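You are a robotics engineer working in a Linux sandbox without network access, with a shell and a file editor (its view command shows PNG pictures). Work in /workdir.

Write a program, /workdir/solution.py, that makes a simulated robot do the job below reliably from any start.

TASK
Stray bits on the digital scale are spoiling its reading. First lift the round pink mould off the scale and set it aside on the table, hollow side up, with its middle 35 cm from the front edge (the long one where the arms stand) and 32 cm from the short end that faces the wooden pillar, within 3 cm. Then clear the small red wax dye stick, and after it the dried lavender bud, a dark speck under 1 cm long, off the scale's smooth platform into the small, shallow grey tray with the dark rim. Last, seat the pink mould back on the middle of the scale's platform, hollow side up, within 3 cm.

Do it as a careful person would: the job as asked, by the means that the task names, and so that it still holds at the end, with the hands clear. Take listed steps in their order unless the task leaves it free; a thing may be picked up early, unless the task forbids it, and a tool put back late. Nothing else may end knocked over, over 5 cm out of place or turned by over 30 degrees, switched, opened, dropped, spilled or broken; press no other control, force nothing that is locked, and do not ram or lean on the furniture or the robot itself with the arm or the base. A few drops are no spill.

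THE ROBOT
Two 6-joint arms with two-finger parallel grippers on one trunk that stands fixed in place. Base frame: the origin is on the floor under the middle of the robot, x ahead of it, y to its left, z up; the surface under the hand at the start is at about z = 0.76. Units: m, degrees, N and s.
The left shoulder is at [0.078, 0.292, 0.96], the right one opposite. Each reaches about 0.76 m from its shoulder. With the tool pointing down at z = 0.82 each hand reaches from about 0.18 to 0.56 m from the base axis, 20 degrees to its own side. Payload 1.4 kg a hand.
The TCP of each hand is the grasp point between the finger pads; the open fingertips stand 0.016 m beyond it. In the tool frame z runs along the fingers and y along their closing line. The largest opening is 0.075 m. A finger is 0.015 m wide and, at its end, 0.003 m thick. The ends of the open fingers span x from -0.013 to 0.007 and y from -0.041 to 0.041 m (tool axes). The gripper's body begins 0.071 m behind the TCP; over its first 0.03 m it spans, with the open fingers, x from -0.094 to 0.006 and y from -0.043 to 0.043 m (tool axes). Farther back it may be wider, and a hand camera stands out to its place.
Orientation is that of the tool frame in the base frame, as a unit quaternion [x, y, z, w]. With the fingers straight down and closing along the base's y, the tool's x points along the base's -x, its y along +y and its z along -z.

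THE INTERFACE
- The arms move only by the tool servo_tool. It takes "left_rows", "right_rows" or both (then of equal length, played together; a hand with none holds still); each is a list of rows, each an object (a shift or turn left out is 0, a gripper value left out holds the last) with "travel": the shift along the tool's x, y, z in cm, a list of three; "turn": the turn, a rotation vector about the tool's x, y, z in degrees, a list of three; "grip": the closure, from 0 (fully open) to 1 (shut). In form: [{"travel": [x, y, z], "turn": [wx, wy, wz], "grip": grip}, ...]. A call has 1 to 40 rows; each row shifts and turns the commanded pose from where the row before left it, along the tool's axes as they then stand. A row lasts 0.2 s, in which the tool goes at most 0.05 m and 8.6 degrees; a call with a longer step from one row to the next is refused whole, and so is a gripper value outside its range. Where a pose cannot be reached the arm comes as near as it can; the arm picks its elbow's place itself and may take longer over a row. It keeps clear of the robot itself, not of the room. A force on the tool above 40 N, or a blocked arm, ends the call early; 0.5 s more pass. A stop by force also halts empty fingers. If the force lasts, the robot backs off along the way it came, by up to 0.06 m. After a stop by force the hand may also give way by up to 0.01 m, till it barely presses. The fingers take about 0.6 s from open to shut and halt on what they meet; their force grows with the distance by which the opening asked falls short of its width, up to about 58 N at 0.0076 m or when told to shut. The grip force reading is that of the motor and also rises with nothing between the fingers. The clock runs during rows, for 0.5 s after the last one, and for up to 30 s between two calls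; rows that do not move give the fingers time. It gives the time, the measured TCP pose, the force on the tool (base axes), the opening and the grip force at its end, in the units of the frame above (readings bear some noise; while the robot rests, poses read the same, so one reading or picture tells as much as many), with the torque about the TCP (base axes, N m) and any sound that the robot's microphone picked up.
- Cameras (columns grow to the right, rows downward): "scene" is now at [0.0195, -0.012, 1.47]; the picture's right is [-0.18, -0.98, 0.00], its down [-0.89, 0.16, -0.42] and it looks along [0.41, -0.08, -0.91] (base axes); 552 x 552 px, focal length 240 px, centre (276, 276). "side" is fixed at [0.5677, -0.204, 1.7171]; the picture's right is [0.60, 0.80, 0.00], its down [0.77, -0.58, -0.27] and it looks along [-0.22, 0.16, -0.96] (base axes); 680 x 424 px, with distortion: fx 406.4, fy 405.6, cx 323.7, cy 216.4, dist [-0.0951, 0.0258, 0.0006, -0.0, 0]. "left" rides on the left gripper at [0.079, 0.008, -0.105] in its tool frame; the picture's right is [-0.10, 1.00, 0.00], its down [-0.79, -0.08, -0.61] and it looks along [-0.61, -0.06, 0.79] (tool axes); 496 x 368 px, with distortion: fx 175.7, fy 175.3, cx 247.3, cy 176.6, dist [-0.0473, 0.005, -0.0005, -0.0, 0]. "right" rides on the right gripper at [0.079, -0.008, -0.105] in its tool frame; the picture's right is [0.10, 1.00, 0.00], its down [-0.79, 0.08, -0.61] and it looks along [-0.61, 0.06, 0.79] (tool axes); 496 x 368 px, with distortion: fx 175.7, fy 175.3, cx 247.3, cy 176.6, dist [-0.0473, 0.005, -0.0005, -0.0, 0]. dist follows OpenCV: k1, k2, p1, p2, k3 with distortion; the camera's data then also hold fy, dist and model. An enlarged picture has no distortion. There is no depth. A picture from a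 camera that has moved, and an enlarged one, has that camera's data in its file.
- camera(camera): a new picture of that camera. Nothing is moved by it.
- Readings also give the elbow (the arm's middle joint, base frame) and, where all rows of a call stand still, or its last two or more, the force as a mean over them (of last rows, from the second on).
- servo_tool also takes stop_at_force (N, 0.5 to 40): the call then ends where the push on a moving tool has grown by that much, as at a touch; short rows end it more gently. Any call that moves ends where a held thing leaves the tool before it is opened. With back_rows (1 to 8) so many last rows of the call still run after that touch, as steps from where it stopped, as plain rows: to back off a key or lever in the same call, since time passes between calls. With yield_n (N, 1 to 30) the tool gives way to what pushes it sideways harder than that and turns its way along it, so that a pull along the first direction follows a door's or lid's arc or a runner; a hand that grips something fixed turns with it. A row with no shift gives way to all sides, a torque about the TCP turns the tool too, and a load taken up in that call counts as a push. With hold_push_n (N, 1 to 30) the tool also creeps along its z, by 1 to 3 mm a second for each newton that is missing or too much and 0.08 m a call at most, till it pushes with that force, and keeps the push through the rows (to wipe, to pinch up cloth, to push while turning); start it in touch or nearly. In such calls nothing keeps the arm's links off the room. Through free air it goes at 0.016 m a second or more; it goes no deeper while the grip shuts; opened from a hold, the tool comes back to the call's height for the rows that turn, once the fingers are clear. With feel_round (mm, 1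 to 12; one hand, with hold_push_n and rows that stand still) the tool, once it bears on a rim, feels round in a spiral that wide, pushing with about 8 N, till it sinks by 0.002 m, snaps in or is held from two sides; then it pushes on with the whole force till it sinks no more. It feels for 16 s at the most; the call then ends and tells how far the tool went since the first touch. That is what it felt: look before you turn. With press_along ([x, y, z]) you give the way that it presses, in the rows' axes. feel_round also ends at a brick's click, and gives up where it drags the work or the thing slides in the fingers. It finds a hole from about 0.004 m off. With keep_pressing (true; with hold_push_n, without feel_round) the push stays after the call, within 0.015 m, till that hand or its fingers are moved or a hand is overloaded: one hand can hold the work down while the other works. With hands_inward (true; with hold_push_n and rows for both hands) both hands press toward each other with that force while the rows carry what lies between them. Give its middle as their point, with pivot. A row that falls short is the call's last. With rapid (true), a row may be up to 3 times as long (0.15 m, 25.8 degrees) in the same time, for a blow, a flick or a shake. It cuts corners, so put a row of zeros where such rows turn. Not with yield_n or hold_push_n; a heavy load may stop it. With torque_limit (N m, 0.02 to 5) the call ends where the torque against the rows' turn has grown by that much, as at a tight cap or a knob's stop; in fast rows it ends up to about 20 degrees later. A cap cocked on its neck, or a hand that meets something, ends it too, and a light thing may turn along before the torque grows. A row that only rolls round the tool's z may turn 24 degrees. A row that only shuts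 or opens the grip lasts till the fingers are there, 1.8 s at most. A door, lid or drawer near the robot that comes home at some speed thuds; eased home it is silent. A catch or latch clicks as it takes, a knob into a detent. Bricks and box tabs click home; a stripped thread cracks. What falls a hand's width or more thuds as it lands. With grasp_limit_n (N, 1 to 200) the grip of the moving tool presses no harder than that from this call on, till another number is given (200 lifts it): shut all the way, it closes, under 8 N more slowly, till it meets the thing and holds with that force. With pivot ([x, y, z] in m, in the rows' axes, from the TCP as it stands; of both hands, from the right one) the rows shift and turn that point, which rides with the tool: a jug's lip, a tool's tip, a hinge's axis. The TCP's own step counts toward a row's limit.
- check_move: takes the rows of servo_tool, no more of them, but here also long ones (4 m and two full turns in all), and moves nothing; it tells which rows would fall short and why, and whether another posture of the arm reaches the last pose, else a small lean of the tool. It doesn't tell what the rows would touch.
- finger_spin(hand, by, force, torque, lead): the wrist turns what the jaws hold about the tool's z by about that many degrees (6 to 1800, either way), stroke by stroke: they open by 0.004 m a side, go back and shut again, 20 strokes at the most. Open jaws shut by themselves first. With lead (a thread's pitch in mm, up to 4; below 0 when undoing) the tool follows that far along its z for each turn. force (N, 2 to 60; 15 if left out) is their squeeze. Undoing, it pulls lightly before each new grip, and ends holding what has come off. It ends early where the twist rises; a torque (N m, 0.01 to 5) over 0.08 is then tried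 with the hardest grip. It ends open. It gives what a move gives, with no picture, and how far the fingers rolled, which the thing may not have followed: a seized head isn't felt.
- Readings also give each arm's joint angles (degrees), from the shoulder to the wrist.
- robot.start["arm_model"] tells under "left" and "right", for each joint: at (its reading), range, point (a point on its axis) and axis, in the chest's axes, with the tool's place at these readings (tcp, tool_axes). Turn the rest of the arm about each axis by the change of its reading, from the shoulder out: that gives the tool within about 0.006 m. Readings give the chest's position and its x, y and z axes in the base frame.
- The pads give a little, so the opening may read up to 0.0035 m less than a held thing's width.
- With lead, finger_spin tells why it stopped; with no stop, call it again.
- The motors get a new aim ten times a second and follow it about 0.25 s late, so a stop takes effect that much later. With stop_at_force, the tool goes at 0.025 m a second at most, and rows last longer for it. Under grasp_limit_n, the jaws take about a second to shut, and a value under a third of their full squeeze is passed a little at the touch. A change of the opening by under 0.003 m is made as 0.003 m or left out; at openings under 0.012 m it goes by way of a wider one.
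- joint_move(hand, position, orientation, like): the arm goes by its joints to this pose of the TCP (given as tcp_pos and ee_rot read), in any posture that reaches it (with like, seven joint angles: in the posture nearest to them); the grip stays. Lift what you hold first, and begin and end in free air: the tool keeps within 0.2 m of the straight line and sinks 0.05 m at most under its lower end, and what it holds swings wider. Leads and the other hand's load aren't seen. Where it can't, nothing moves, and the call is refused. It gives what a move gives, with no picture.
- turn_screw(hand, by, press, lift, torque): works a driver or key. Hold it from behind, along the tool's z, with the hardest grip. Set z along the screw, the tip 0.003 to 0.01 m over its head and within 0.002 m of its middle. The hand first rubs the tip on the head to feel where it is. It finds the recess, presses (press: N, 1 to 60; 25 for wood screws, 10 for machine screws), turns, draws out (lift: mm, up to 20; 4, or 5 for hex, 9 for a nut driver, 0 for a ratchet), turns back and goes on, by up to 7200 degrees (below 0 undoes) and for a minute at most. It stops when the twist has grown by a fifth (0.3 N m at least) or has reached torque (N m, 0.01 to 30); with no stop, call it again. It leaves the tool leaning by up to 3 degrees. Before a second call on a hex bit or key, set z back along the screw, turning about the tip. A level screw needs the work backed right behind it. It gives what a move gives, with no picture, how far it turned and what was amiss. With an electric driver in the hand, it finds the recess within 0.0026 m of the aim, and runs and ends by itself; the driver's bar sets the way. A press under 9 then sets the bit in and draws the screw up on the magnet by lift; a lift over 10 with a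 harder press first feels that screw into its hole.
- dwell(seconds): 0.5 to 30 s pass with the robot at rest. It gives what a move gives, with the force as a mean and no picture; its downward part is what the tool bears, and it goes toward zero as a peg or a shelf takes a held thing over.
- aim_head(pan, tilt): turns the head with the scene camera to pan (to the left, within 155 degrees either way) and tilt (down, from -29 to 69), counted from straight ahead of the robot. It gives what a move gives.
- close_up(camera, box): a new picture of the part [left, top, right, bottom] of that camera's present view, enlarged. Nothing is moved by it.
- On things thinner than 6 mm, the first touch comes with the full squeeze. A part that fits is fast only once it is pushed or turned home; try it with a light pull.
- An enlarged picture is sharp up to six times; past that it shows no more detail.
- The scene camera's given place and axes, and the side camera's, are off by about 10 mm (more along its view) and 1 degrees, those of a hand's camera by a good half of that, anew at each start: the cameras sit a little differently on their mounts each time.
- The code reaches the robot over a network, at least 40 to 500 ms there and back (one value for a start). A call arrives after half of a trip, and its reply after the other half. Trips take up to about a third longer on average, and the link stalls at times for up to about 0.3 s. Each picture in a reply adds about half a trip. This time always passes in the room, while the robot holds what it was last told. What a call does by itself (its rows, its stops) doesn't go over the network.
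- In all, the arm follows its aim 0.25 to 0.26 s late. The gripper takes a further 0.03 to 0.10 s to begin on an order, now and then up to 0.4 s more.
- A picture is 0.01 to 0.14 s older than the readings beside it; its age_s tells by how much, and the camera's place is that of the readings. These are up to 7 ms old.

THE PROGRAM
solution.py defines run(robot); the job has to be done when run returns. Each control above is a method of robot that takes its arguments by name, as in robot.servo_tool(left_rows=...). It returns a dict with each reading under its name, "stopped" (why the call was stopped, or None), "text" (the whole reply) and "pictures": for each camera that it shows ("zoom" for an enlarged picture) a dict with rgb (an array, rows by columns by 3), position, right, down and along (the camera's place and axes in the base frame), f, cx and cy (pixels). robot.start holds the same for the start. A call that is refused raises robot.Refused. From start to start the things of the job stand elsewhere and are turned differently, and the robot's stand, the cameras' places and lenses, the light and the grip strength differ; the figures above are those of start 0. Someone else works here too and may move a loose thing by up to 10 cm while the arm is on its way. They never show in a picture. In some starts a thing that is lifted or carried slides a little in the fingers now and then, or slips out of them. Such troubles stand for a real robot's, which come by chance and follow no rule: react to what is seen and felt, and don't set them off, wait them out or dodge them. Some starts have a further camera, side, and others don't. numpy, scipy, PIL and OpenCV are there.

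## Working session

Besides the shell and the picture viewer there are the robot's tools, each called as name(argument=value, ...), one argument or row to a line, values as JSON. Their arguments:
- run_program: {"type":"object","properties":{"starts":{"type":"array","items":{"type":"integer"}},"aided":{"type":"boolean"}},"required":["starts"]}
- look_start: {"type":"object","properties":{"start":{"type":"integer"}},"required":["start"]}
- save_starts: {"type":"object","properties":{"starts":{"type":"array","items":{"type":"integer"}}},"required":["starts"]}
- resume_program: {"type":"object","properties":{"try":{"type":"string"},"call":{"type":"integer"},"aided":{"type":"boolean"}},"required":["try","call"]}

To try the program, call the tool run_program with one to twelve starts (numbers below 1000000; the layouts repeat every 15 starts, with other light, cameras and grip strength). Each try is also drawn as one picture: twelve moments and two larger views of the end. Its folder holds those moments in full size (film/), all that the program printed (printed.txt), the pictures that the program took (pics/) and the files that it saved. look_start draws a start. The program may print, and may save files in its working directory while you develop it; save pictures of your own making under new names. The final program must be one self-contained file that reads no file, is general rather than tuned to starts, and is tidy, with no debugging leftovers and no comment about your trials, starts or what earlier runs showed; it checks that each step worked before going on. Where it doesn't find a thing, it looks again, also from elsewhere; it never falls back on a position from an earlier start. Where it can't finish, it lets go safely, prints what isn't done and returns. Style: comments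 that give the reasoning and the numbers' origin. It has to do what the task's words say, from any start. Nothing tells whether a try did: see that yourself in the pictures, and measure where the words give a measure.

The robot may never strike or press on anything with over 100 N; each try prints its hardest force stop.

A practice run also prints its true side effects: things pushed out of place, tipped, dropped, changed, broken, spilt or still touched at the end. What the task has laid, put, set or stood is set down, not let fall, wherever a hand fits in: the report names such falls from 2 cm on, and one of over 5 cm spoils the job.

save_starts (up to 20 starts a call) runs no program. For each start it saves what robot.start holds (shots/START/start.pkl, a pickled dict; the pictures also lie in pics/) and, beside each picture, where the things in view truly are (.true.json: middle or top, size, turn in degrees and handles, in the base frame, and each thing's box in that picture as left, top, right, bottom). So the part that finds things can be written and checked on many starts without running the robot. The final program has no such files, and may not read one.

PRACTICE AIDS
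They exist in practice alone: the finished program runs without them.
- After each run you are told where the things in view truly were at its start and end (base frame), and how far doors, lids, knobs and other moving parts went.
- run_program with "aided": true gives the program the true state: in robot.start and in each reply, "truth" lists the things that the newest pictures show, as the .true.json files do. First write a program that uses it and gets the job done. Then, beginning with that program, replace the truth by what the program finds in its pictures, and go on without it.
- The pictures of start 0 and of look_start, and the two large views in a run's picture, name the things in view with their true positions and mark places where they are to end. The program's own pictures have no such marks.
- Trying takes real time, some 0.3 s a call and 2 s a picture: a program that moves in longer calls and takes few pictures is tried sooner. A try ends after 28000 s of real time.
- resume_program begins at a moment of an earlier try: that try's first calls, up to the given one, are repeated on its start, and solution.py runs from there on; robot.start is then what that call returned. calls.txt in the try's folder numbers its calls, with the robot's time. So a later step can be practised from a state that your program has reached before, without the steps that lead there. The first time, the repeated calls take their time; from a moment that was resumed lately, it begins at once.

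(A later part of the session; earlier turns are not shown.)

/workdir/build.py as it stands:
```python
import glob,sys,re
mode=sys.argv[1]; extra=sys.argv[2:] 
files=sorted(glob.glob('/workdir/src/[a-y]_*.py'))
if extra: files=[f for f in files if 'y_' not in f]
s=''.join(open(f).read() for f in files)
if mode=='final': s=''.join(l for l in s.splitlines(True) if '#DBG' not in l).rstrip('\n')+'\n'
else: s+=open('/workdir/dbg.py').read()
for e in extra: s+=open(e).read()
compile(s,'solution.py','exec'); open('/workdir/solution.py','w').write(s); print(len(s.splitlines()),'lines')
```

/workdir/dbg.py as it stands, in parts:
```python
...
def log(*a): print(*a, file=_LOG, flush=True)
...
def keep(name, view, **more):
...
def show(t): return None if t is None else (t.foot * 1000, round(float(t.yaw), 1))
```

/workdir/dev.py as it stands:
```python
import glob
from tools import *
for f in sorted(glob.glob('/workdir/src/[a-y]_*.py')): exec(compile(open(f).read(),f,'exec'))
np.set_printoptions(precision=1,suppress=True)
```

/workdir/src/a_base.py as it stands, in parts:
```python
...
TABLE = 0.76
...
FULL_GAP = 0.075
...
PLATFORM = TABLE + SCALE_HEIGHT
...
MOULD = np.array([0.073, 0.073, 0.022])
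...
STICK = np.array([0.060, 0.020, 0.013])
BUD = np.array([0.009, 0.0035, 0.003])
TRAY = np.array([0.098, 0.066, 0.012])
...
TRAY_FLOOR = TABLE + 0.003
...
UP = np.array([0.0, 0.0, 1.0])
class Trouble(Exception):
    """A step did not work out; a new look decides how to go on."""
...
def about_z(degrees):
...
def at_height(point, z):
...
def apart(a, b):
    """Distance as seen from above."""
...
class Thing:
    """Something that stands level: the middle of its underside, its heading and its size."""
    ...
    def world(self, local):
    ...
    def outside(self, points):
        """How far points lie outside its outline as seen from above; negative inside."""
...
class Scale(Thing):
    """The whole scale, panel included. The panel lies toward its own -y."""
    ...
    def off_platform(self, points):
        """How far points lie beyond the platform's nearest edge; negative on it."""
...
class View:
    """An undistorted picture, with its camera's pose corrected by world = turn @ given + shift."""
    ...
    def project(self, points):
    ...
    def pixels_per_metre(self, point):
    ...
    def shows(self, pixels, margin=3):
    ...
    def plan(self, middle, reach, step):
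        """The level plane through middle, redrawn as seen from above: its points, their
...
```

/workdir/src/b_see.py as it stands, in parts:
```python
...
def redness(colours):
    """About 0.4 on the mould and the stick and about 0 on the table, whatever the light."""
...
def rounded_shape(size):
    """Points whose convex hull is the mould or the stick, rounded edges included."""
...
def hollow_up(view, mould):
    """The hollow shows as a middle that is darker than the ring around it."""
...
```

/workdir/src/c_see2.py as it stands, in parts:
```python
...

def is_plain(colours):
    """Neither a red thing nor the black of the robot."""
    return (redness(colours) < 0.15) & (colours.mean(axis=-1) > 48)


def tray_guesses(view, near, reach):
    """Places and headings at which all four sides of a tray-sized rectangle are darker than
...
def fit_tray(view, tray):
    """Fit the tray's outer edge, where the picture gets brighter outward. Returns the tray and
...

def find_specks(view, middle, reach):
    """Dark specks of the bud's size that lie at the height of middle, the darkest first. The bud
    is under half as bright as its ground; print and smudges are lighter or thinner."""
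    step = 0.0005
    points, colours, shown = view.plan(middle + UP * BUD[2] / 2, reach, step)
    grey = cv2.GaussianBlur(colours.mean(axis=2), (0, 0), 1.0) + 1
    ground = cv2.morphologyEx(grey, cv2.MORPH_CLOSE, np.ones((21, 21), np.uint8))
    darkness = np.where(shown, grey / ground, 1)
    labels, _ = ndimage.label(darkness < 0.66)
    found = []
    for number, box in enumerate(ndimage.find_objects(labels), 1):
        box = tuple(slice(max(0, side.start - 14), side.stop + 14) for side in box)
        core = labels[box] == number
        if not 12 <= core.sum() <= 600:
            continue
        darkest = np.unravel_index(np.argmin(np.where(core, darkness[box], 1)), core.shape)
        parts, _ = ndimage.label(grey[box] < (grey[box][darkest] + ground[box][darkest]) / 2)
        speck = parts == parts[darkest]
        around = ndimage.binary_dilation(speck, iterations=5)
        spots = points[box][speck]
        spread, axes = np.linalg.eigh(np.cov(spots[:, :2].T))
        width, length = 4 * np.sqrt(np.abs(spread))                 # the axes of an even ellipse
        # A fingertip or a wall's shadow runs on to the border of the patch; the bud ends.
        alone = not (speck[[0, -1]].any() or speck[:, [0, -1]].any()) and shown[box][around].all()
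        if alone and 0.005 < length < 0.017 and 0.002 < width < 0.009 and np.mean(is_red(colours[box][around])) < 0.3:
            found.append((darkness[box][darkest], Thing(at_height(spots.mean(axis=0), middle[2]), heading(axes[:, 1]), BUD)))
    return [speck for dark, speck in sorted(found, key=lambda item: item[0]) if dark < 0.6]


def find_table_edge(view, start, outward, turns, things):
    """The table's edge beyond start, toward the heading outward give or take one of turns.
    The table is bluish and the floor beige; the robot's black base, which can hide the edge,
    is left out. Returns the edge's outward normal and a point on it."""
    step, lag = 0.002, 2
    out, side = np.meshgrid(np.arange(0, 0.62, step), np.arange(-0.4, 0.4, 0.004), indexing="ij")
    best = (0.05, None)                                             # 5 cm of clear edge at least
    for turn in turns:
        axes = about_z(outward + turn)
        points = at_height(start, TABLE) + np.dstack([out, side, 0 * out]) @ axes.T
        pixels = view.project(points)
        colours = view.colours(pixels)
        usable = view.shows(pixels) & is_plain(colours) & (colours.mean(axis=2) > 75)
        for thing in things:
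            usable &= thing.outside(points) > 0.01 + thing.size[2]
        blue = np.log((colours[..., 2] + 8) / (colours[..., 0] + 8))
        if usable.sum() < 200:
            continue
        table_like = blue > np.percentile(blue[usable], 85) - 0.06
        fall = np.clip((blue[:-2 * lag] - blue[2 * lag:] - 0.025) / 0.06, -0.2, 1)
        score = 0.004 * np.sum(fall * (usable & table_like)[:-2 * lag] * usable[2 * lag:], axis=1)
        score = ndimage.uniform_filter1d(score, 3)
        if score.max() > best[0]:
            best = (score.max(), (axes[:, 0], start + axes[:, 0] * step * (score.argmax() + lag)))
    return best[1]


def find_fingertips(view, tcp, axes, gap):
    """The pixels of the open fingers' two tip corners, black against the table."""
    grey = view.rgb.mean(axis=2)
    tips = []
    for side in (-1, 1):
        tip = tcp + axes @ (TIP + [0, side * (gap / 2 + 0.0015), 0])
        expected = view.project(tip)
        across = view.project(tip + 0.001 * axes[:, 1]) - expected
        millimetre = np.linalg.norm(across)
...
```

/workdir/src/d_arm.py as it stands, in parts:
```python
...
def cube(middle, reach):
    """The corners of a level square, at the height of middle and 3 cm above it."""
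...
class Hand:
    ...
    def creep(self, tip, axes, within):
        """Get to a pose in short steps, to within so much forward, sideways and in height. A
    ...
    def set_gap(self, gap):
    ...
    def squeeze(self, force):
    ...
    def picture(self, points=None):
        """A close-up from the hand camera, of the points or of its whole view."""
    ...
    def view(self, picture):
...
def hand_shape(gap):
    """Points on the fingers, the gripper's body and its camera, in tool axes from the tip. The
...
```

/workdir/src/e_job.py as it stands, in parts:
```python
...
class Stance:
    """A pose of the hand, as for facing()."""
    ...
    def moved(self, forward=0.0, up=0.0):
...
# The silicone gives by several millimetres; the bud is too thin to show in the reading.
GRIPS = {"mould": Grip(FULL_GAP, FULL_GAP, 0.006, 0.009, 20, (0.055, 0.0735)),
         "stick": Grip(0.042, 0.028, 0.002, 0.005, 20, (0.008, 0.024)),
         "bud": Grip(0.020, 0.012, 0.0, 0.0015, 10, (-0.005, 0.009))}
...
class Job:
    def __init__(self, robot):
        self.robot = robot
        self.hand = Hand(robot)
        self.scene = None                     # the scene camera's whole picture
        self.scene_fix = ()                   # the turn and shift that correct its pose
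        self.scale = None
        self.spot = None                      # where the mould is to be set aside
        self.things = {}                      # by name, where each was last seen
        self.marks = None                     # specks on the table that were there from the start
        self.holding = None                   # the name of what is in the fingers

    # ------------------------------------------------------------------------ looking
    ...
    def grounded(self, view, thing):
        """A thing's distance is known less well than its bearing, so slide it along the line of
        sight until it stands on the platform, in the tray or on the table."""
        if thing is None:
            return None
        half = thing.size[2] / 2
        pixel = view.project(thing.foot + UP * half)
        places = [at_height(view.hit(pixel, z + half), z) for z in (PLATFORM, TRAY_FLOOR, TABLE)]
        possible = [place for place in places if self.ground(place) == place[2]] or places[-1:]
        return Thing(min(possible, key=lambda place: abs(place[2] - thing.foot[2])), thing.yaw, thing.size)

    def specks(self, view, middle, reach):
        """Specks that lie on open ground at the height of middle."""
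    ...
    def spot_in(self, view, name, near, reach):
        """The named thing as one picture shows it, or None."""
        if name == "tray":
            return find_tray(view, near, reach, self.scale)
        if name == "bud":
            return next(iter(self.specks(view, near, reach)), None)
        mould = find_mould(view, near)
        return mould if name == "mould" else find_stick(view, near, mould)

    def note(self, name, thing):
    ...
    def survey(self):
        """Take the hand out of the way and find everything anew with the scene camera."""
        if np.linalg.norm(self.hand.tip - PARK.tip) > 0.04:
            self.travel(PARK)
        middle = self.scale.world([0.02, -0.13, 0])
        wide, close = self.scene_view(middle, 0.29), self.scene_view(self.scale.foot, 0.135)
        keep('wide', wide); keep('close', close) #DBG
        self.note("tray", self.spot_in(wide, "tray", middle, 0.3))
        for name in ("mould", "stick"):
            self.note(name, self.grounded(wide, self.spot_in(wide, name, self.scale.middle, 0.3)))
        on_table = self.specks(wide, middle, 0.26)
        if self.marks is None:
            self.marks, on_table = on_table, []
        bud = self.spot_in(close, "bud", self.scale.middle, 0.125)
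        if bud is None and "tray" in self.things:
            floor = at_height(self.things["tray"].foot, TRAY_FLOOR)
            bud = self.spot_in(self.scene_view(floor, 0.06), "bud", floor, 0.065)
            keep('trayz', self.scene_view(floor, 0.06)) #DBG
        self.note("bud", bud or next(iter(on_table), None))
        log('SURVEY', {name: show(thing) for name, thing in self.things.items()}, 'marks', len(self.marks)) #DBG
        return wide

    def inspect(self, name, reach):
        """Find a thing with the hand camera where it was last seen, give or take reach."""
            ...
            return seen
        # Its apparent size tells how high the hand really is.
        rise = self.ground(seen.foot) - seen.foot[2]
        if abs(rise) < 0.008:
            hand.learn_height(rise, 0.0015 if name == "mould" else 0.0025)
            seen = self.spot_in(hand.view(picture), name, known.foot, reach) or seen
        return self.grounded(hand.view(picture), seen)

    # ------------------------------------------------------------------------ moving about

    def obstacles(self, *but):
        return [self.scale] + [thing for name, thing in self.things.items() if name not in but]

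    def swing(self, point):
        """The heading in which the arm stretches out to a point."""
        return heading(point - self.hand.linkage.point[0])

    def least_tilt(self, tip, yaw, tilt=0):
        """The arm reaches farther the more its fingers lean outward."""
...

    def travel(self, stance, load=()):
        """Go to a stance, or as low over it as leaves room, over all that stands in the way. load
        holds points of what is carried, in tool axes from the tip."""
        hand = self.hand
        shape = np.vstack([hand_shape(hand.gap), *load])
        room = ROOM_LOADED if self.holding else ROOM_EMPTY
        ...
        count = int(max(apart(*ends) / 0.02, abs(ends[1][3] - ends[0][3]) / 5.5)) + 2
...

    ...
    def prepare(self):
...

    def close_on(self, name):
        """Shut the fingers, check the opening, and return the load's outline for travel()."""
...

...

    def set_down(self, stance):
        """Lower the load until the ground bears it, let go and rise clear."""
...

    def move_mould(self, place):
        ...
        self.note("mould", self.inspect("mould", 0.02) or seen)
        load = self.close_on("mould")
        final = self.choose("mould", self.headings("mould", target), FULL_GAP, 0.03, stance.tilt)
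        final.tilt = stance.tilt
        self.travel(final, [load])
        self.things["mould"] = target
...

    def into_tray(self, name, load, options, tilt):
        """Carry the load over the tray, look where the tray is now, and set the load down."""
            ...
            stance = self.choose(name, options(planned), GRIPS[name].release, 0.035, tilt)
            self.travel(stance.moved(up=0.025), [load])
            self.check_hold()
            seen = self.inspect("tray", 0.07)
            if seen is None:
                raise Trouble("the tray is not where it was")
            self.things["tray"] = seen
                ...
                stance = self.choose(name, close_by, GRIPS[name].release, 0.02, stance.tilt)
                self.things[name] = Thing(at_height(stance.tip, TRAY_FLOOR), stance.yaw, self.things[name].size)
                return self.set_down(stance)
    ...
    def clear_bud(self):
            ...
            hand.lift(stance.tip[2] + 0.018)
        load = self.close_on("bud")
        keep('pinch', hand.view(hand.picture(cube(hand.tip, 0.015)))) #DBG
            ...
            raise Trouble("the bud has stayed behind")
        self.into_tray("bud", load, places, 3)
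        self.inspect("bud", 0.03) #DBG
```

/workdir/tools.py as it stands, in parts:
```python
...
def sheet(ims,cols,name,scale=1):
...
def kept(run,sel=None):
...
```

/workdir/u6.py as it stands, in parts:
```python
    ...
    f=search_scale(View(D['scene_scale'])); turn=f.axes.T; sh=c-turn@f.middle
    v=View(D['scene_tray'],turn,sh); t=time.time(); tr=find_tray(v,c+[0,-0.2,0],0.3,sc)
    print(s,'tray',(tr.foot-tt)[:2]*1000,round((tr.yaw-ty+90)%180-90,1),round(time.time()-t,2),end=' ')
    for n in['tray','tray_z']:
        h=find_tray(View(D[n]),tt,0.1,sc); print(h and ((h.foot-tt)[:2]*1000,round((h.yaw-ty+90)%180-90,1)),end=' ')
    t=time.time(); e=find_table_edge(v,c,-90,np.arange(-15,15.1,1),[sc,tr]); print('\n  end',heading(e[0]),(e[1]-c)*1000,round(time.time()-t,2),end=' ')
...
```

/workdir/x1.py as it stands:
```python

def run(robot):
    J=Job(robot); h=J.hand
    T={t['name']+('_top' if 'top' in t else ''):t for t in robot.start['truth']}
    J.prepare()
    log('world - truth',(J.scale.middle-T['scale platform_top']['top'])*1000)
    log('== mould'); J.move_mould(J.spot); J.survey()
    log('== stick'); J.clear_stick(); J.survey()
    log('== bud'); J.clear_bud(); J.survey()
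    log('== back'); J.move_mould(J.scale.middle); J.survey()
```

run_program(
  starts=[1],
  aided=true,
)

```text
start 1: the program crashed; ended at 105 s after 79 calls; force stops 0; side effects: dye stick is still touched; picture: runs/010_start1/film.png
truly, at the start (base frame, m): seven-petal silicone mould middle [0.35, 0.108, 0.812], turned -90.0 degrees; white desk top top [0.34, -0.25, 0.76], turned -90.0 degrees; wax dye stick middle [0.375, 0.013, 0.807], turned -90.0 degrees; small weighing tray top [0.258, -0.11, 0.763], turned -86.0 degrees; scale platform top [0.35, 0.068, 0.801], turned -90.0 degrees; scale power button middle [0.406, -0.045, 0.784], slid to -0.0 (shut 0.0, open 0.002); tare button middle [0.3, -0.046, 0.783], slid to -0.0 (shut 0.0, open 0.002); small weighing tray middle [0.258, -0.11, 0.766], turned -86.0 degrees; digital scale middle [0.35, 0.052, 0.78], turned 0.0 degrees; blue hand fan middle [0.611, -0.254, 0.792], turned -87.0 degrees; blue hand fan button middle [0.611, -0.263, 0.808], slid to -0.0 (shut 0.0, open 0.002); black hand fan rotor middle [0.662, -0.209, 0.844], turned to 0.0 degrees (shut 0.0, open 360.0); modelling tool middle [0.619, -0.079, 0.77], turned -84.0 degrees; black hand fan button middle [0.652, -0.252, 0.829], slid to -0.0 (shut 0.0, open 0.002); black hand fan middle [0.651, -0.258, 0.831], turned -103.0 degrees; slotted basket middle [0.631, -0.288, 0.795], turned -90.0 degrees
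truly, at the end (base frame, m): seven-petal silicone mould middle [0.494, -0.121, 0.771], turned -121.0 degrees; white desk top top [0.34, -0.25, 0.76], turned -90.0 degrees; wax dye stick middle [0.263, -0.101, 0.795], turned -86.0 degrees; small weighing tray top [0.258, -0.11, 0.763], turned -86.0 degrees; dried lavender bud middle [0.31, 0.018, 0.802], turned -90.0 degrees; scale platform top [0.35, 0.068, 0.801], turned -90.0 degrees; small weighing tray middle [0.258, -0.11, 0.766], turned -86.0 degrees; tare button middle [0.3, -0.046, 0.783], slid to -0.0 (shut 0.0, open 0.002); scale power button middle [0.406, -0.044, 0.784], slid to -0.0 (shut 0.0, open 0.002); digital scale middle [0.35, 0.053, 0.78], turned 0.0 degrees; wax rose middle [0.5, 0.365, 0.775], turned -90.0 degrees; wax blossom middle [0.435, 0.611, 0.767], turned -95.0 degrees; wax pumpkin middle [0.432, 0.649, 0.771], turned -102.0 degrees; wax star middle [0.486, 0.606, 0.765], turned -93.0 degrees; wax daisy middle [0.436, 0.691, 0.765], turned -84.0 degrees; wax medallion middle [0.487, 0.66, 0.766], turned -99.0 degrees
truly, parts that move: scale power button slides from 0 (shut) to 2 (open) mm: -0 at the start, -0 to -0 on the way, -0 at the end; tare button slides from 0 (shut) to 2 (open) mm: -0 at the start, -0 to -0 on the way, -0 at the end; blue hand fan button slides from 0 (shut) to 2 (open) mm: -0 at the start, -0 to -0 on the way, -0 at the end; black hand fan rotor turns from 0 (shut) to 360 (open) degrees: 0 at the start, 0 to 0 on the way, 0 at the end; black hand fan button slides from 0 (shut) to 2 (open) mm: -0 at the start, -0 to -0 on the way, -0 at the end
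Traceback (most recent call last):
  File "solution.py", line 1409, in run
    log('== stick'); J.clear_stick(); J.survey()
                     ~~~~~~~~~~~~~^^
  File "solution.py", line 1350, in clear_stick
    self.into_tray("stick", self.close_on("stick"), places, stance.tilt)
    ~~~~~~~~~~~~~~^^^^^^^^^^^^^^^^^^^^^^^^^^^^^^^^^^^^^^^^^^^^^^^^^^^^^^
  File "solution.py", line 1324, in into_tray
    raise Trouble("the tray is not where it was")
<run_path>.Trouble: the tray is not where it was
```

```bash
cd /workdir; cat > lg.sh <<'EOF'
#!/bin/bash
# condensed log
grep -v '^   t[0-9]' runs/$1*/log.txt | grep -v 'learn\|travel\|scale fit' | sed 's/array//g; s/  */ /g; s/(\[ */[/g; s/\])/]/g' | cut -c1-${2:-230}
EOF
chmod +x lg.sh; ./lg.sh 010; cat runs/010*/printed.txt | tail
```

```text
scale 144 [337.8 70.1 793.5] 0.4854847467819925
SURVEY {'tray': ([245.5, -108.9, 760. ], 4.3), 'mould': ([338.7, 109.4, 801. ], -2.4), 'stick': ([364.9, 14.4, 801. ], 0.4), 'bud': ([298.2, 18.5, 801. ], 91.1)} marks 0
tips [-4.3 0.8 6.7] [ 0.3 -0. 0.2]
front None
front None
front None
front [-210. -3.7 0. ]
SPOT from scale [ 143.3 -187.5 -41. ]
world - truth [-12.2 2.1 0. ]
== mould
 choose mould cost 0 [ 472.4 -121.2 766. ] yaw 23 0
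 choose mould cost 9 [334.7 103.6 807. ] yaw 56 9
 inspect mould ([336.2, 111.6, 803.2], 1.4) was ([338.7, 109.4, 801. ], -2.4)
 inspect mould ([335.2, 111.7, 801.2], -0.7) was ([336.2, 112. , 801. ], 1.4)
 inspect mould ([334.5, 112.5, 800.5], -1.4) was ([335.2, 111.8, 801. ], -0.7)
 inspect mould ([335. , 112.3, 801.5], -0.4) was ([334. , 111.5, 801. ], 3.4)
 choose mould cost 0 [ 474.6 -120.3 766. ] yaw 23 9
 set down True [ 0.2 -0.2 -4. ]
SURVEY {'tray': ([245.5, -108.9, 760. ], 4.3), 'mould': ([485.1, -117.9, 760. ], -10.5), 'stick': ([364.9, 14.4, 801. ], 0.4), 'bud': ([298.2, 18.5, 801. ], 91.5)} marks 0
== stick
 choose stick cost 24 [ 243.4 -104.1 765. ] yaw 4 0
 choose stick cost 3 [357.2 14.4 803. ] yaw 0 0
 inspect stick ([363. , 15.5, 799.5], 0.9) was ([364.9, 14.4, 801. ], 0.4)
 inspect stick ([361.4, 15.7, 800. ], 0.8) was ([362.5, 15.5, 801. ], 0.9)
 choose stick cost 24 [ 243.4 -104.1 765. ] yaw 4 0
 inspect tray None was ([245.5, -108.9, 760. ], 4.3)
  File "solution.py", line 1409, in run
    log('== stick'); J.clear_stick(); J.survey()
                     ~~~~~~~~~~~~~^^
  File "solution.py", line 1350, in clear_stick
    self.into_tray("stick", self.close_on("stick"), places, stance.tilt)
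    ~~~~~~~~~~~~~~^^^^^^^^^^^^^^^^^^^^^^^^^^^^^^^^^^^^^^^^^^^^^^^^^^^^^^
  File "solution.py", line 1324, in into_tray
    raise Trouble("the tray is not where it was")
<run_path>.Trouble: the tray is not where it was
```

```bash
cd /workdir; cat >> dev.py <<'EOF'
def mkview(d):
    v=View.__new__(View); v.__dict__=dict(d); v.rgb=d['rgb'].astype(np.float32); return v
def mkthing(d):
    s=d['size']; s=next((x for x in (MOULD,STICK,BUD,TRAY) if np.allclose(x,s)),s); return Thing(d['foot'],d['yaw'],s)
EOF
cat > u8.py <<'EOF'
exec(open('dev.py').read())
K=kept('010_start1',['calib','tray']); ims=[d['rgb'] for n,d,m in K]+[np.zeros((9,9,3),np.uint8)]*3
ims=ims[:5]
v=mkview(K[-1][1]); P,C,ok=v.plan(at_height(K[-1][2]['known']['foot'],0.772),0.09,0.0005); ims.append(np.uint8(C*ok[...,None]))
for n,d,m in K[1:4]:
    P,C,ok=mkview(d).plan(np.array([0.2,0.0,0.76]),0.18,0.001); im=np.uint8(C*ok[...,None]); im[::8,180-82]=(255,0,0); ims.append(im)
sheet(ims,3,'v/a.png')
EOF
python u8.py
```

```text
(no output)
```

View /workdir/v/a.png

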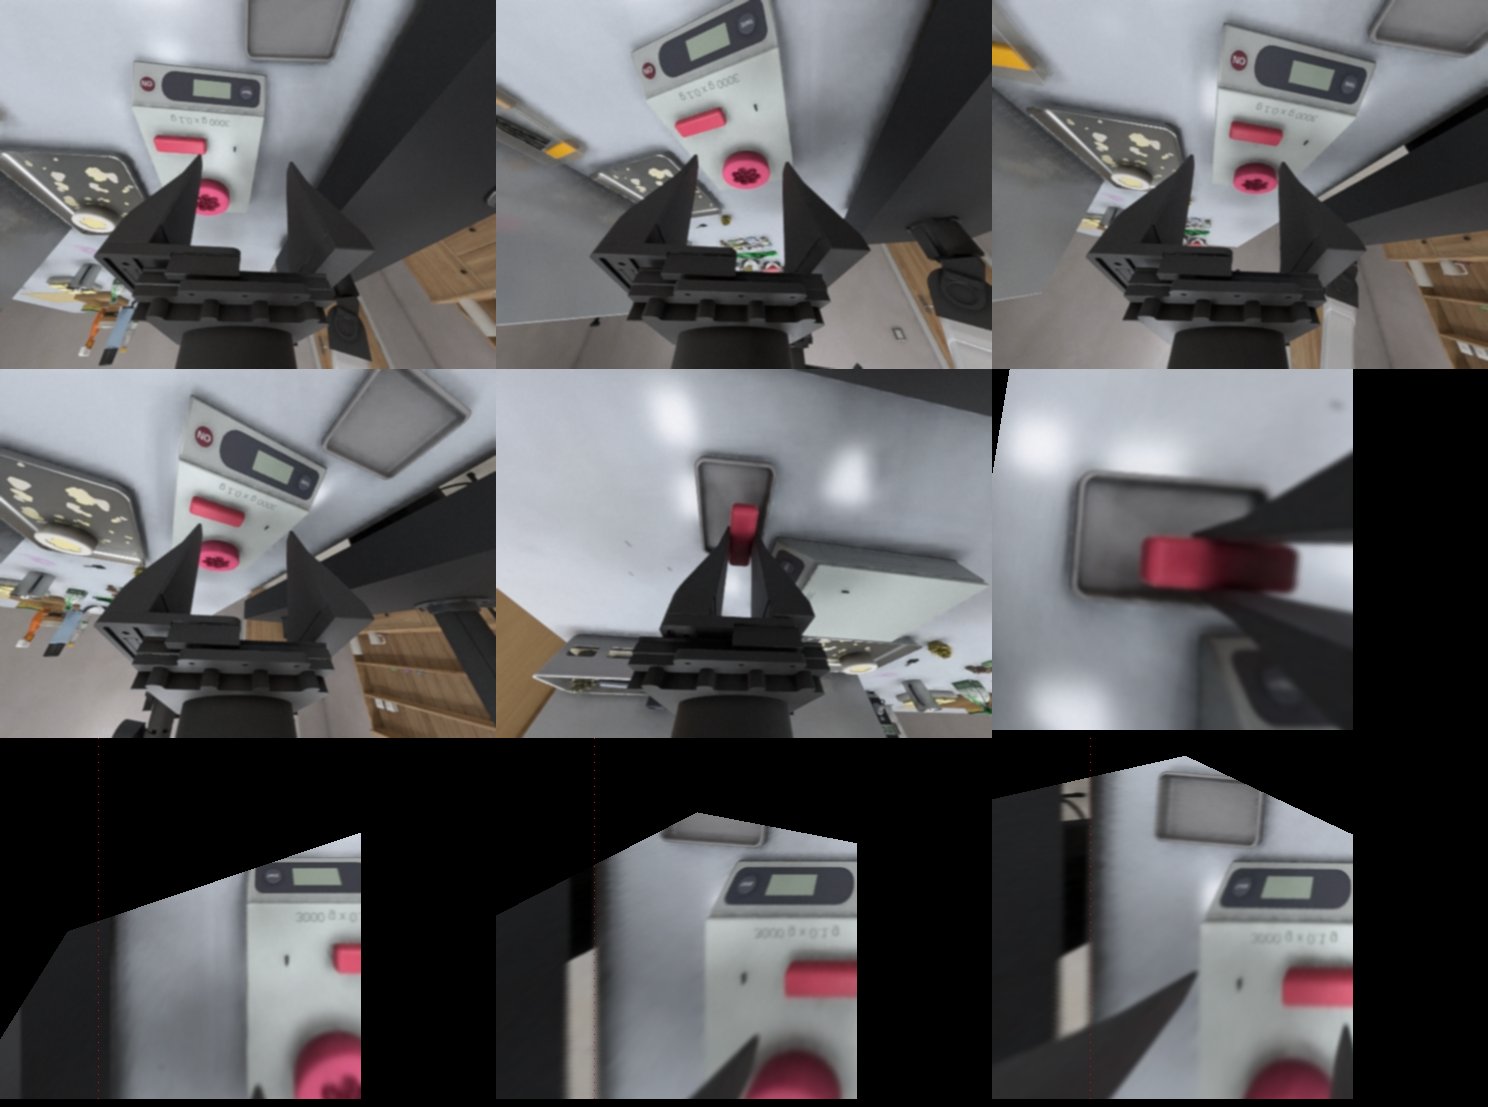

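```bash
cd /workdir; python - <<'EOF'
s=open('src/c_see2.py').read()
a=s.index("def find_table_edge("); b=s.index("def find_fingertips(")
s=s[:a]+'''def find_table_edge(view, start, outward, turns, things):
    """The table's edge beyond start, toward the heading outward give or take one of turns: the
    line along which the beige floor begins. The bluish table must come close to that line, but
    its last 4 cm may be in the robot's shadow. Returns the outward normal and a point on it."""
    step, lag = 0.002, 2
    out, side = np.meshgrid(np.arange(0, 0.62, step), np.arange(-0.4, 0.4, 0.004), indexing="ij")
    best = (0.04, None)                                             # 4 cm of clear edge at least
    for turn in turns:
        axes = about_z(outward + turn)
        points = at_height(start, TABLE) + np.dstack([out, side, 0 * out]) @ axes.T
        pixels = view.project(points)
        colours = view.colours(pixels)
        usable = view.shows(pixels) & (redness(colours) < 0.15)
        for thing in things:
            usable &= thing.outside(points) > 0.01 + thing.size[2]
        grey, blue = colours.mean(axis=2), np.log((colours[..., 2] + 8) / (colours[..., 0] + 8))
        lit = usable & (grey > 75)
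        if lit.sum() < 200:
            continue
        beige = np.percentile(blue[lit], 80) - blue
        floor = np.clip((beige - 0.03) / 0.06, 0, 1) * np.clip((grey / np.median(grey[lit]) - 0.45) / 0.25, 0, 1)
        table_before = ndimage.maximum_filter1d(lit & (beige < 0.04), 21, axis=0, origin=10)
        onset = (floor[2 * lag:] - floor[:-2 * lag]) * usable[2 * lag:] * (usable & table_before)[:-2 * lag]
        score = ndimage.uniform_filter1d(0.004 * onset.sum(axis=1), 3)
        if score.max() > best[0]:
            best = (score.max(), (axes[:, 0], start + axes[:, 0] * step * (score.argmax() + lag)))
    return best[1]


'''+s[b:]
open('src/c_see2.py','w').write(s)
EOF
python u6.py 2>&1 | sed 's/array//g' | grep -o 'end [^b]*\|over [0-9]* [^[]*\|bud 1[0-9]* [^[]*' | tr '\n' ' '; cat > u9.py <<'EOF'
exec(open('dev.py').read())
K=kept('010_start1',['calib','tray']); sc=Scale(np.array([.3378,.0701,0]),0.485)
for n,d,m in K[:4]:
    e=find_table_edge(mkview(d),sc.middle,181,[0],[sc,Thing(np.array([.2455,-.1089,.76]),4.3,TRAY)]); print(e and (e[1]-sc.middle)*1000)
v=mkview(K[-1][1]); t=mkthing(K[-1][2]['known'])
for g in tray_guesses(v,t.foot,0.08): print(g.foot*1000,g.yaw,fit_tray(v,g))
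print(fit_tray(v,t))
EOF
echo; python u9.py
```

```text
end -90.0 [   0. -512.    0.] 1.39  over 130 -0.22  bud 123 -0.22  end -90.0 [   0. -510.    0.] 1.25  over 133 None  bud 113 -0.22  end -90.0 [   0. -510.    0.] 1.46  over 137 None  bud 127 -0.22  end -90.0 [   0. -510.    0.] 1.57  over 139 -0.22  bud 128 -0.22  end -90.0 [   0. -510.    0.] 1.57  over 140 -0.22  bud 124 -0.222  end -90.0 [   0. -510.    0.] 2.13  over 142 -0.22  bud 122 -0.222  
None
None
[-216.    -3.8    0. ]
[-220.    -3.8    0. ]
[290.4 -38.3 760. ] -40 None
[290.6 -39.2 760. ] -35 None
[289.3 -41.1 760. ] -45 None
[292.3 -37.8 760. ] -30 None
[296.8 -39.1 760. ] -25 None
[301.1 -40.9 760. ] -20 None
[301.7 -42.2 760. ] -15 None
[288.1 -43.1 760. ] -50 None
(Thing(foot=array([ 0.2, -0.1,  0.8]), yaw=np.float64(4.573807614301449), size=array([0.1, 0.1, 0. ])), np.float64(0.111))
```

```bash
cd /workdir; python - <<'EOF'
s=open('src/c_see2.py').read()
a=s.index("def is_plain("); b=s.index("def find_specks(")
s=s[:a]+'''def open_ground(view, points, scale):
    """Which of the points are in the picture and not behind the scale, a red thing or a broad
    black one, which is the robot."""
    width = max(3, int(0.004 * view.pixels_per_metre(points.reshape(-1, 3).mean(axis=0))))
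    black = cv2.morphologyEx(np.uint8(view.rgb.mean(axis=2) < 50), cv2.MORPH_OPEN, np.ones((width, width)))
    covered = cv2.dilate(black | (redness(view.rgb) > 0.15), np.ones((5, 5)))
    pixels = view.project(points)
    column, row = np.moveaxis(np.clip(pixels, 0, view.size - 1).astype(int), -1, 0)
    sight = view.position - points
    behind = points + sight * (PLATFORM - points[..., 2:]) / sight[..., 2:]
    return view.shows(pixels) & (covered[row, column] == 0) & (scale.outside(points) > 0.003) & (scale.off_platform(behind) > 0)


def tray_guesses(view, near, reach, scale):
    """Places and headings at which all four sides of a tray-sized rectangle are darker than
    what lies just outside them, the best first."""
    step = 0.002
    points, colours, _ = view.plan(at_height(near, TABLE + TRAY[2]), 1.2 * reach + 0.075, step)
    light = np.log(ndimage.minimum_filter(colours.mean(axis=2), 2) + 8)
    light[~open_ground(view, points, scale)] = np.nan
    centre = (len(light) - 1) / 2
    half = np.round(TRAY[:2] / 2 / step).astype(int)
    guesses = []
    for yaw in range(-90, 90, 5):
        turning = cv2.getRotationMatrix2D((centre, centre), yaw, 1)
        turned = cv2.warpAffine(light, turning, light.shape, borderValue=np.nan)
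        sides = []
        for axis, own, other in ((1, *half), (0, *half[::-1])):
            for way in (-1, 1):
                rim, table = (np.roll(turned, -way * (own + out), axis) for out in (-2, 6))
                # A hidden stretch counts a little, so that fingers may cover part of the tray.
                contrast = np.nan_to_num(np.clip(table - rim, -0.1, 0.3), nan=0.06)
                sides.append(ndimage.uniform_filter1d(contrast, 2 * other - 6, 1 - axis))
        score = np.mean(sides, axis=0) + np.min(sides, axis=0)
        row, column = np.unravel_index(np.argmax(score), score.shape)
        x, y = cv2.invertAffineTransform(turning) @ [column, row, 1]
        foot = at_height(points[0, 0] + [x * step, y * step, 0], TABLE)
        guesses.append((score[row, column], Thing(foot, yaw, TRAY)))
    return [tray for score, tray in sorted(guesses, key=lambda item: -item[0])[:10] if score > 0.18]


def fit_tray(view, tray, scale):
    """Fit the tray's outer edge, where the picture gets brighter outward. Returns the length of
    edge that agrees and the tray; that length is 0 if much of the edge in view does not."""
    outward = np.array([[1.0, 0, 0], [-1, 0, 0], [0, 1, 0], [0, -1, 0]])
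    counts = (17, 17, 27, 27)                                       # a point every 3 mm
    spots = np.vstack([way * TRAY / 2 + np.outer(np.linspace(-1, 1, count), np.cross(way, UP) * (TRAY / 2 - 0.008))
                       for way, count in zip(outward, counts)])
    outward = np.repeat(outward, counts, axis=0)
    for reach in (0.010, 0.006, 0.004):
        points, normal = tray.world(spots), outward @ about_z(tray.yaw).T
        # On the sides turned away from the camera the outline is the rim, elsewhere the foot
        # with 2 mm of shadow.
        far = np.sum(normal * (points - view.position), axis=1, keepdims=True) > 0
        points += np.where(far, UP * TRAY[2], 0.002 * normal)
        steps = np.arange(-reach - 0.0015, reach + 0.0016, 0.0005)
        points = points[:, None] + steps[:, None] * normal[:, None]
        light = np.log(view.colours(view.project(points)).mean(axis=2) + 8)
        # Of two rises, wall to rim and rim to table, the one that ends at the table's brightness.
        rise = (light[:, 6:] - light[:, :-6]) * (light[:, 6:] > light.max(axis=1, keepdims=True) - 0.15)
        seen = open_ground(view, points, scale).all(axis=1)
        good = seen & (rise.max(axis=1) > 0.07)
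        if good.sum() < 20:
            return 0, tray
        offset = steps[3:-3][rise.argmax(axis=1)][good]
        effect = np.c_[outward[good, :2], np.cross(spots, outward)[good, 2]]
        result = least_squares(lambda x: np.r_[effect @ x - offset, x * [0.1, 0.1, 0.01]], np.zeros(3),
                               loss="cauchy", f_scale=reach / 4, x_scale=[0.01, 0.01, 0.1])
        tray = Thing(tray.world([*result.x[:2], 0]), tray.yaw + np.degrees(result.x[2]), TRAY)
    agree = np.abs(result.fun[:-3]) < 0.0025
    both_ways = min(np.sum(agree & (outward[good, axis] != 0)) for axis in (0, 1)) >= 6
    return 0.003 * agree.sum() * (both_ways and agree.sum() > 0.6 * seen.sum()), tray


def find_tray(view, near, reach, scale, known):
    """It takes 12 cm of the tray's edge to find it anew, and 8 cm to confirm a known place."""
    fits = [fit_tray(view, guess, scale) for guess in tray_guesses(view, near, reach, scale)]
    if known is not None:
        length, tray = fit_tray(view, known, scale)
        fits.append((length + 0.04, tray))
    length, tray = max(fits, key=lambda fit: fit[0], default=(0, None))
    return tray if length > 0.12 else None


'''+s[b:]
open('src/c_see2.py','w').write(s)

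s=open('src/e_job.py').read()
s=s.replace("return find_tray(view, near, reach, self.scale)","return find_tray(view, near, reach, self.scale, self.things.get(\"tray\"))")
s=s.replace("(0.055, 0.0735)","(0.020, 0.0735)").replace("(0.008, 0.024)","(0.006, 0.030)")
s=s.replace("""        self.holding = None                   # the name of what is in the fingers
""","""        self.last_seen = {}                   # the same, also of those that are lost from sight
        self.holding = None                   # the name of what is in the fingers
        self.taken = None                     # the stance in which it was taken
        self.load = np.zeros((0, 3))          # its outline, in tool axes from the tip
        self.mould_upright = True
        self.bud_released = False             # whether it was last let go in the tray
""")
s=s.replace("""        if thing is None:
            self.things.pop(name, None)
        else:
            self.things[name] = thing
""","""        if thing is not None:
            self.things[name] = thing
        elif name in self.things:
            self.last_seen[name] = self.things.pop(name)
""")
s=s.replace("self.last_seen = {}                   # the same, also of those that are lost from sight","self.last_seen = {}                   # the same for those that are lost from sight")
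s=s.replace("""        on_table = self.specks(wide, middle, 0.26)
""","""        if "mould" in self.things:
            self.mould_upright = hollow_up(wide, self.things["mould"])
        on_table = self.specks(wide, middle, 0.26)
""")
s=s.replace("""    # ------------------------------------------------------------------------ moving about
""","""    def search(self, name):
        \"\"\"Look with the hand camera, from two sides each, where the scene camera may miss a
        thing: where it last was, in the tray, and on and around the scale.\"\"\"
        known = [thing.foot for thing in (self.last_seen.get(name), self.things.get("tray")) if thing]
        around = self.scale.world([[0, 0, 0], [0, -0.17, 0], [0.12, -0.07, 0], [-0.12, -0.07, 0],
                                   [0.12, 0.05, 0], [-0.12, 0.05, 0], [0, 0.16, 0]])
        for place in [*known, *around]:
            for off in (60, -60):
                # The fingers go a little past the place, so that they do not hide it.
                stance = Stance(at_height(place, PLATFORM + 0.06), self.swing(place) + off, 0).moved(0.02)
                stance.tilt = self.least_tilt(stance.tip, stance.yaw)
                if stance.tilt is None:
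                    continue
                self.travel(stance)
                view = self.hand.view(self.hand.picture(cube(at_height(place, TABLE), 0.07)))
                keep('search', view) #DBG
                for height in (PLATFORM, TRAY_FLOOR, TABLE) if name == "bud" else (TABLE,):
                    seen = self.spot_in(view, name, at_height(place, height), 0.08)
                    log(' search', name, show(seen)) #DBG
                    if seen is not None:
                        return self.note(name, self.grounded(view, seen) if name in ("mould", "stick") else seen)

    # ------------------------------------------------------------------------ moving about
""")
s=s.replace("""    def travel(self, stance, load=()):
        \"\"\"Go to a stance, or as low over it as leaves room, over all that stands in the way. load
        holds points of what is carried, in tool axes from the tip.\"\"\"""","""    def travel(self, stance):
        \"\"\"Go to a stance, or as low over it as leaves room, over all that stands in the way.\"\"\"""")
s=s.replace("np.vstack([hand_shape(hand.gap), *load])","np.vstack([hand_shape(hand.gap), self.load if self.holding else np.zeros(3)])")
a=s.index("    def close_on("); b=s.index("    def set_down(")
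s=s[:a]+'''    def close_on(self, name, stance):
        hand, thing = self.hand, self.things[name]
        hand.squeeze(GRIPS[name].force)
        self.holding, self.taken = name, stance
        outline = thing.world(np.zeros((1, 3)) if name == "bud" else rounded_shape(thing.size)[::5])
        self.load = (outline - hand.tip) @ hand.axes
        self.check_hold()

    def has_hold(self):
        return self.holding is not None and GRIPS[self.holding].held[0] < self.hand.gap < GRIPS[self.holding].held[1]

    def check_hold(self):
        if not self.has_hold():
            raise Trouble(f"the {self.holding} is not in the fingers")

'''+s[b:]
s=s.replace('''load = self.close_on("mould")''','''self.close_on("mould", stance)''').replace("self.travel(final, [load])","self.travel(final)")
s=s.replace("def into_tray(self, name, load, options, tilt):","def into_tray(self, name, options, tilt):")
s=s.replace('''            self.travel(stance.moved(up=0.025), [load])
            self.check_hold()
            seen = self.inspect("tray", 0.07)
            if seen is None:
''','''            # From farther on and higher up, the fingers hide less of it.
            for lookout in (stance.moved(up=0.025), stance.moved(0.04, 0.045)):
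                self.travel(lookout)
                self.check_hold()
                seen = self.inspect("tray", 0.07)
                if seen is not None:
                    break
            else:
''')
s=s.replace('''                self.things[name] = Thing(at_height(stance.tip, TRAY_FLOOR)''','''                if apart(self.hand.tip, stance.tip) > 0.012:
                    self.travel(stance.moved(up=0.025))
                self.hand.creep(at_height(stance.tip, self.hand.tip[2]), stance.axes, (0.003, 0.002, 0.008))
                self.things[name] = Thing(at_height(stance.tip, TRAY_FLOOR)''')
s=s.replace('''        self.into_tray("stick", self.close_on("stick"), places, stance.tilt)''','''        self.close_on("stick", stance)
        self.into_tray("stick", places, stance.tilt)''')
s=s.replace('''        load = self.close_on("bud")''','''        self.bud_released = False
        self.close_on("bud", stance)''').replace('''        self.into_tray("bud", load, places, 3)
''','''        self.into_tray("bud", places, 3)
        self.bud_released = True
''')
s+='''    def let_go(self):
        """After trouble: put back what is still held, and open the fingers."""
        try:
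            if self.has_hold():
                self.travel(self.taken)
                self.set_down(self.taken)
        except (Trouble, self.robot.Refused) as trouble:
            print(f"While putting the {self.holding} back: {trouble}.")
        self.holding = None
        self.hand.set_gap(min(self.hand.gap + 0.012, FULL_GAP))

    # ------------------------------------------------------------------------ the steps

    def mould_at(self, place, attempt):
        """It is set down again if it is over 15 mm off, which is half of what is allowed. After
        two tries, 22 mm will do."""
        if not self.mould_upright:
            raise Trouble("the mould lies hollow side down")
        foot = self.things["mould"].foot
        return foot[2] == place[2] and apart(foot, place) < (0.015 if attempt < 2 else 0.022)

    def in_tray(self, name):
        thing = self.things[name]
        ends = thing.world([[way * thing.size[0] / 2, 0, 0] for way in (-1, 1)])
        return self.things["tray"].outside(ends).max() < -0.002

    def carry_out(self, needs, done, act):
        """Act and look until a step is done. Each new try starts from where things are then."""
        for attempt in range(9):
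            for name in needs:
                if name not in self.things:
                    self.search(name)
                if name not in self.things:
                    if name == "bud" and self.bud_released:
                        return print("The bud was let go in the tray and is nowhere else to be seen.")
                    raise Trouble(f"the {name} is not to be found")
            if done(attempt):
                return
            if attempt < 8:
                try:
                    act()
                except (Trouble, self.robot.Refused) as trouble:
                    print(f"Looking again, as {trouble}.")
                    log('TROUBLE', trouble) #DBG
                    self.let_go()
                self.survey()
        raise Trouble("eight tries were not enough")

'''
open('src/e_job.py','w').write(s)
open('src/y_main.py','w').write('''
def run(robot):
    job = Job(robot)
    steps = [("set the mould aside", ["mould"],
              lambda attempt: job.mould_at(job.spot, attempt), lambda: job.move_mould(job.spot)),
             ("clear the stick into the tray", ["tray", "stick"], lambda _: job.in_tray("stick"), job.clear_stick),
             ("clear the bud into the tray", ["tray", "bud"], lambda _: job.in_tray("bud"), job.clear_bud),
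             ("seat the mould on the scale", ["mould"],
              lambda attempt: job.mould_at(job.scale.middle, attempt), lambda: job.move_mould(job.scale.middle))]
    try:
        job.prepare()
        while steps:
            log('==', steps[0][0]) #DBG
            job.carry_out(*steps[0][1:])
            steps.pop(0)
        print("All is done.")
    except (Trouble, robot.Refused) as trouble:
        print(f"Giving up, as {trouble}. Not done: {'; '.join(step[0] for step in steps)}.")
        log('GIVEUP', trouble) #DBG
''')
EOF
sed -i 's/for g in tray_guesses(v,t.foot,0.08): .*/for g in tray_guesses(v,t.foot,0.08,sc)[:4]: print(g.foot*1000,g.yaw,fit_tray(v,g,sc)[0])/; s/print(fit_tray(v,t))/l,f=fit_tray(v,t,sc); print(l,f.foot*1000,f.yaw)/' u9.py; python u9.py; sed -i 's/,0.3,sc)/,0.3,sc,None)/; s/,0.1,sc)/,0.1,sc,None)/' u6.py; python u6.py | grep tray | sed 's/array//g;s/np.float64//g'; python build.py dev
```

```text
None
None
[-216.    -3.8    0. ]
[-220.    -3.8    0. ]
[ 242.2 -111.7  760. ] -5 0.147
[ 240.4 -109.1  760. ] -10 0.147
[ 238.5 -115.9  760. ] 0 0.147
[ 241.3 -113.   760. ] -15 0.147
0.147 [ 244.3 -112.   760. ] 4.888175502423235
0 tray [-2.8 -1.3] 0.2 2.4 None (([-14.9,  -4.6]), (-6.5)) 
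1 tray [-1.5 -0.3] 0.1 2.35 (([-0.6, 12.4]), (-0.8)) (([-0.2,  8.9]), (-5.3)) 
3 tray [-2.3  0.5] -0.2 2.25 (([-8.7,  3.1]), (-4.2)) (([-8.6,  4.2]), (-1.4)) 
8 tray [-2.9 -1. ] -0.7 2.17 None (([-13.1,  -9.7]), (-10.8)) 
9 tray [-1.6  0.6] -0.7 2.17 (([-0.7, -3.4]), (-6.9)) (([-1.7, -4.9]), (-4.6)) 
12 tray [-1.6 -0.3] 0.3 2.37 (([ 0.3, -4.6]), (-0.6)) (([ 0.2, -5.5]), (-1.2)) 
1524 lines
```

run_program(
  starts=[1],
  aided=true,
)

```text
start 1: the program ran to its end; ended at 238 s after 188 calls; force stops 0; side effects: none; picture: runs/011_start1/film.png
truly, at the start (base frame, m): seven-petal silicone mould middle [0.35, 0.108, 0.812], turned -90.0 degrees; white desk top top [0.34, -0.25, 0.76], turned -90.0 degrees; wax dye stick middle [0.375, 0.013, 0.807], turned -90.0 degrees; small weighing tray top [0.258, -0.11, 0.763], turned -86.0 degrees; scale platform top [0.35, 0.068, 0.801], turned -90.0 degrees; scale power button middle [0.406, -0.045, 0.784], slid to -0.0 (shut 0.0, open 0.002); tare button middle [0.3, -0.046, 0.783], slid to -0.0 (shut 0.0, open 0.002); small weighing tray middle [0.258, -0.11, 0.766], turned -86.0 degrees; digital scale middle [0.35, 0.052, 0.78], turned 0.0 degrees; blue hand fan middle [0.611, -0.254, 0.792], turned -87.0 degrees; blue hand fan button middle [0.611, -0.263, 0.808], slid to -0.0 (shut 0.0, open 0.002); black hand fan rotor middle [0.662, -0.209, 0.844], turned to 0.0 degrees (shut 0.0, open 360.0); modelling tool middle [0.619, -0.079, 0.77], turned -84.0 degrees; black hand fan button middle [0.652, -0.252, 0.829], slid to -0.0 (shut 0.0, open 0.002); black hand fan middle [0.651, -0.258, 0.831], turned -103.0 degrees; slotted basket middle [0.631, -0.288, 0.795], turned -90.0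 degrees
truly, at the end (base frame, m): seven-petal silicone mould middle [0.354, 0.067, 0.812], turned -92.0 degrees; white desk top top [0.34, -0.25, 0.76], turned -90.0 degrees; wax dye stick middle [0.263, -0.108, 0.77], turned -84.0 degrees; small weighing tray top [0.257, -0.116, 0.763], turned -85.0 degrees; dried lavender bud middle [0.285, -0.13, 0.765], turned -177.0 degrees; scale platform top [0.349, 0.065, 0.801], turned -90.0 degrees; wax rose middle [0.5, 0.365, 0.775], turned -90.0 degrees; wax blossom middle [0.435, 0.611, 0.767], turned -95.0 degrees; wax pumpkin middle [0.432, 0.649, 0.771], turned -102.0 degrees; wax star middle [0.486, 0.606, 0.765], turned -93.0 degrees; wax daisy middle [0.436, 0.691, 0.765], turned -84.0 degrees; wax medallion middle [0.487, 0.66, 0.766], turned -99.0 degrees; wax bear middle [0.538, 0.612, 0.77], turned -79.0 degrees; wax peony middle [0.536, 0.653, 0.77], turned -110.0 degrees; small wax daisy middle [0.479, 0.699, 0.765], turned -96.0 degrees; drawer key middle [0.621, 0.415, 0.762], turned -70.0 degrees
truly, parts that move: scale power button slides from 0 (shut) to 2 (open) mm: -0 at the start, -0 to -0 on the way, -0 at the end; tare button slides from 0 (shut) to 2 (open) mm: -0 at the start, -0 to -0 on the way, -0 at the end; blue hand fan button slides from 0 (shut) to 2 (open) mm: -0 at the start, -0 to -0 on the way, -0 at the end; black hand fan rotor turns from 0 (shut) to 360 (open) degrees: 0 at the start, 0 to 0 on the way, 0 at the end; black hand fan button slides from 0 (shut) to 2 (open) mm: -0 at the start, -0 to -0 on the way, -0 at the end
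All is done.
```

```bash
cd /workdir; ./lg.sh 011 | sed -n '/== clear the stick/,$p'
```

```text
== clear the stick into the tray
 choose stick cost 24 [ 243.6 -104.3 765. ] yaw 5 0
 choose stick cost 5 [322.8 30.8 803. ] yaw 342 0
 inspect stick ([326.7, 28.8, 800.1], 162.3) was ([330.2, 28.4, 801. ], 162.0)
 inspect stick ([325.3, 29.3, 800.5], 162.3) was ([326.5, 28.9, 801. ], 162.3)
 choose stick cost 24 [ 243.6 -104.3 765. ] yaw 5 0
 inspect tray ([243. , -111.5, 760. ], 5.3) was ([245.8, -109.1, 760. ], 5.1)
 choose stick cost 24 [ 240.8 -106.7 765. ] yaw 5 0
 set down True [-0.7 0.1 0.5]
SURVEY {'tray': ([244.8, -112.2, 760. ], 4.6), 'mould': ([471.7, -121.6, 760. ], 3.5), 'stick': ([256. , -107.2, 763. ], 5.3), 'bud': ([297.1, 15.6, 801. ], 89.5)} marks 0
== clear the bud into the tray
 choose bud cost 2 [297.1 9.7 801. ] yaw 90 3
 inspect bud ([295.3, 17. , 801. ], 90.8) was ([297.1, 15.6, 801. ], 89.5)
 inspect bud ([294.2, 18.1, 801. ], 87.7) was ([295.3, 17. , 801. ], 90.8)
 inspect bud ([293.8, 18. , 801. ], 82.3) was ([294.2, 18.1, 801. ], 87.7)
 bud miss [-0.1 0.1 -0.5]
 inspect bud None was ([293.8, 18. , 801. ], 82.3)
 choose bud cost 32 [ 206.9 -125.3 763. ] yaw 5 3
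 inspect tray ([244.9, -116.8, 760. ], 2.6) was ([244.8, -112.2, 760. ], 4.6)
 inspect stick ([247. , -110.9, 771.3], 5.2) was ([256. , -107.2, 763. ], 5.3)
 choose bud cost 40 [ 266.7 -129.8 763. ] yaw 3 3
 set down True [0. 0.3 1.9]
 inspect bud ([271.4, -131.9, 763. ], -177.6) was ([266.7, -129.8, 763. ], 2.6)
SURVEY {'tray': ([244.6, -115.1, 760. ], 5.3), 'mould': ([471.7, -121.6, 760. ], 3.7), 'stick': ([255.4, -108.2, 763. ], 6.8), 'bud': ([274. , -128.9, 763. ], 177.5)} marks 0
== seat the mould on the scale
 choose mould cost 3 [332.6 63.1 807. ] yaw 53 3
 choose mould cost 0 [ 463.8 -125.1 766. ] yaw 23 3
 inspect mould ([468.5, -121. , 756.1], -1.8) was ([471.7, -121.6, 760. ], 3.7)
 inspect mould ([467.7, -120.1, 758.2], -4.8) was ([467.2, -121.3, 760. ], -2.0)
 inspect mould ([467.4, -119.2, 758.1], -0.3) was ([466.7, -120.5, 760. ], 0.2)
 inspect mould ([467.8, -119.2, 758.5], -0.1) was ([466.1, -119.7, 760. ], -0.3)
 choose mould cost 0 [332.6 63.1 807. ] yaw 53 3
 set down True [-0.1 0.2 0.8]
SURVEY {'tray': ([244.5, -115. , 760. ], 5.3), 'mould': ([343.2, 68.2, 801. ], 0.2), 'stick': ([255.4, -108.2, 763. ], 6.9), 'bud': ([274. , -128.9, 763. ], 179.0)} marks 0
```

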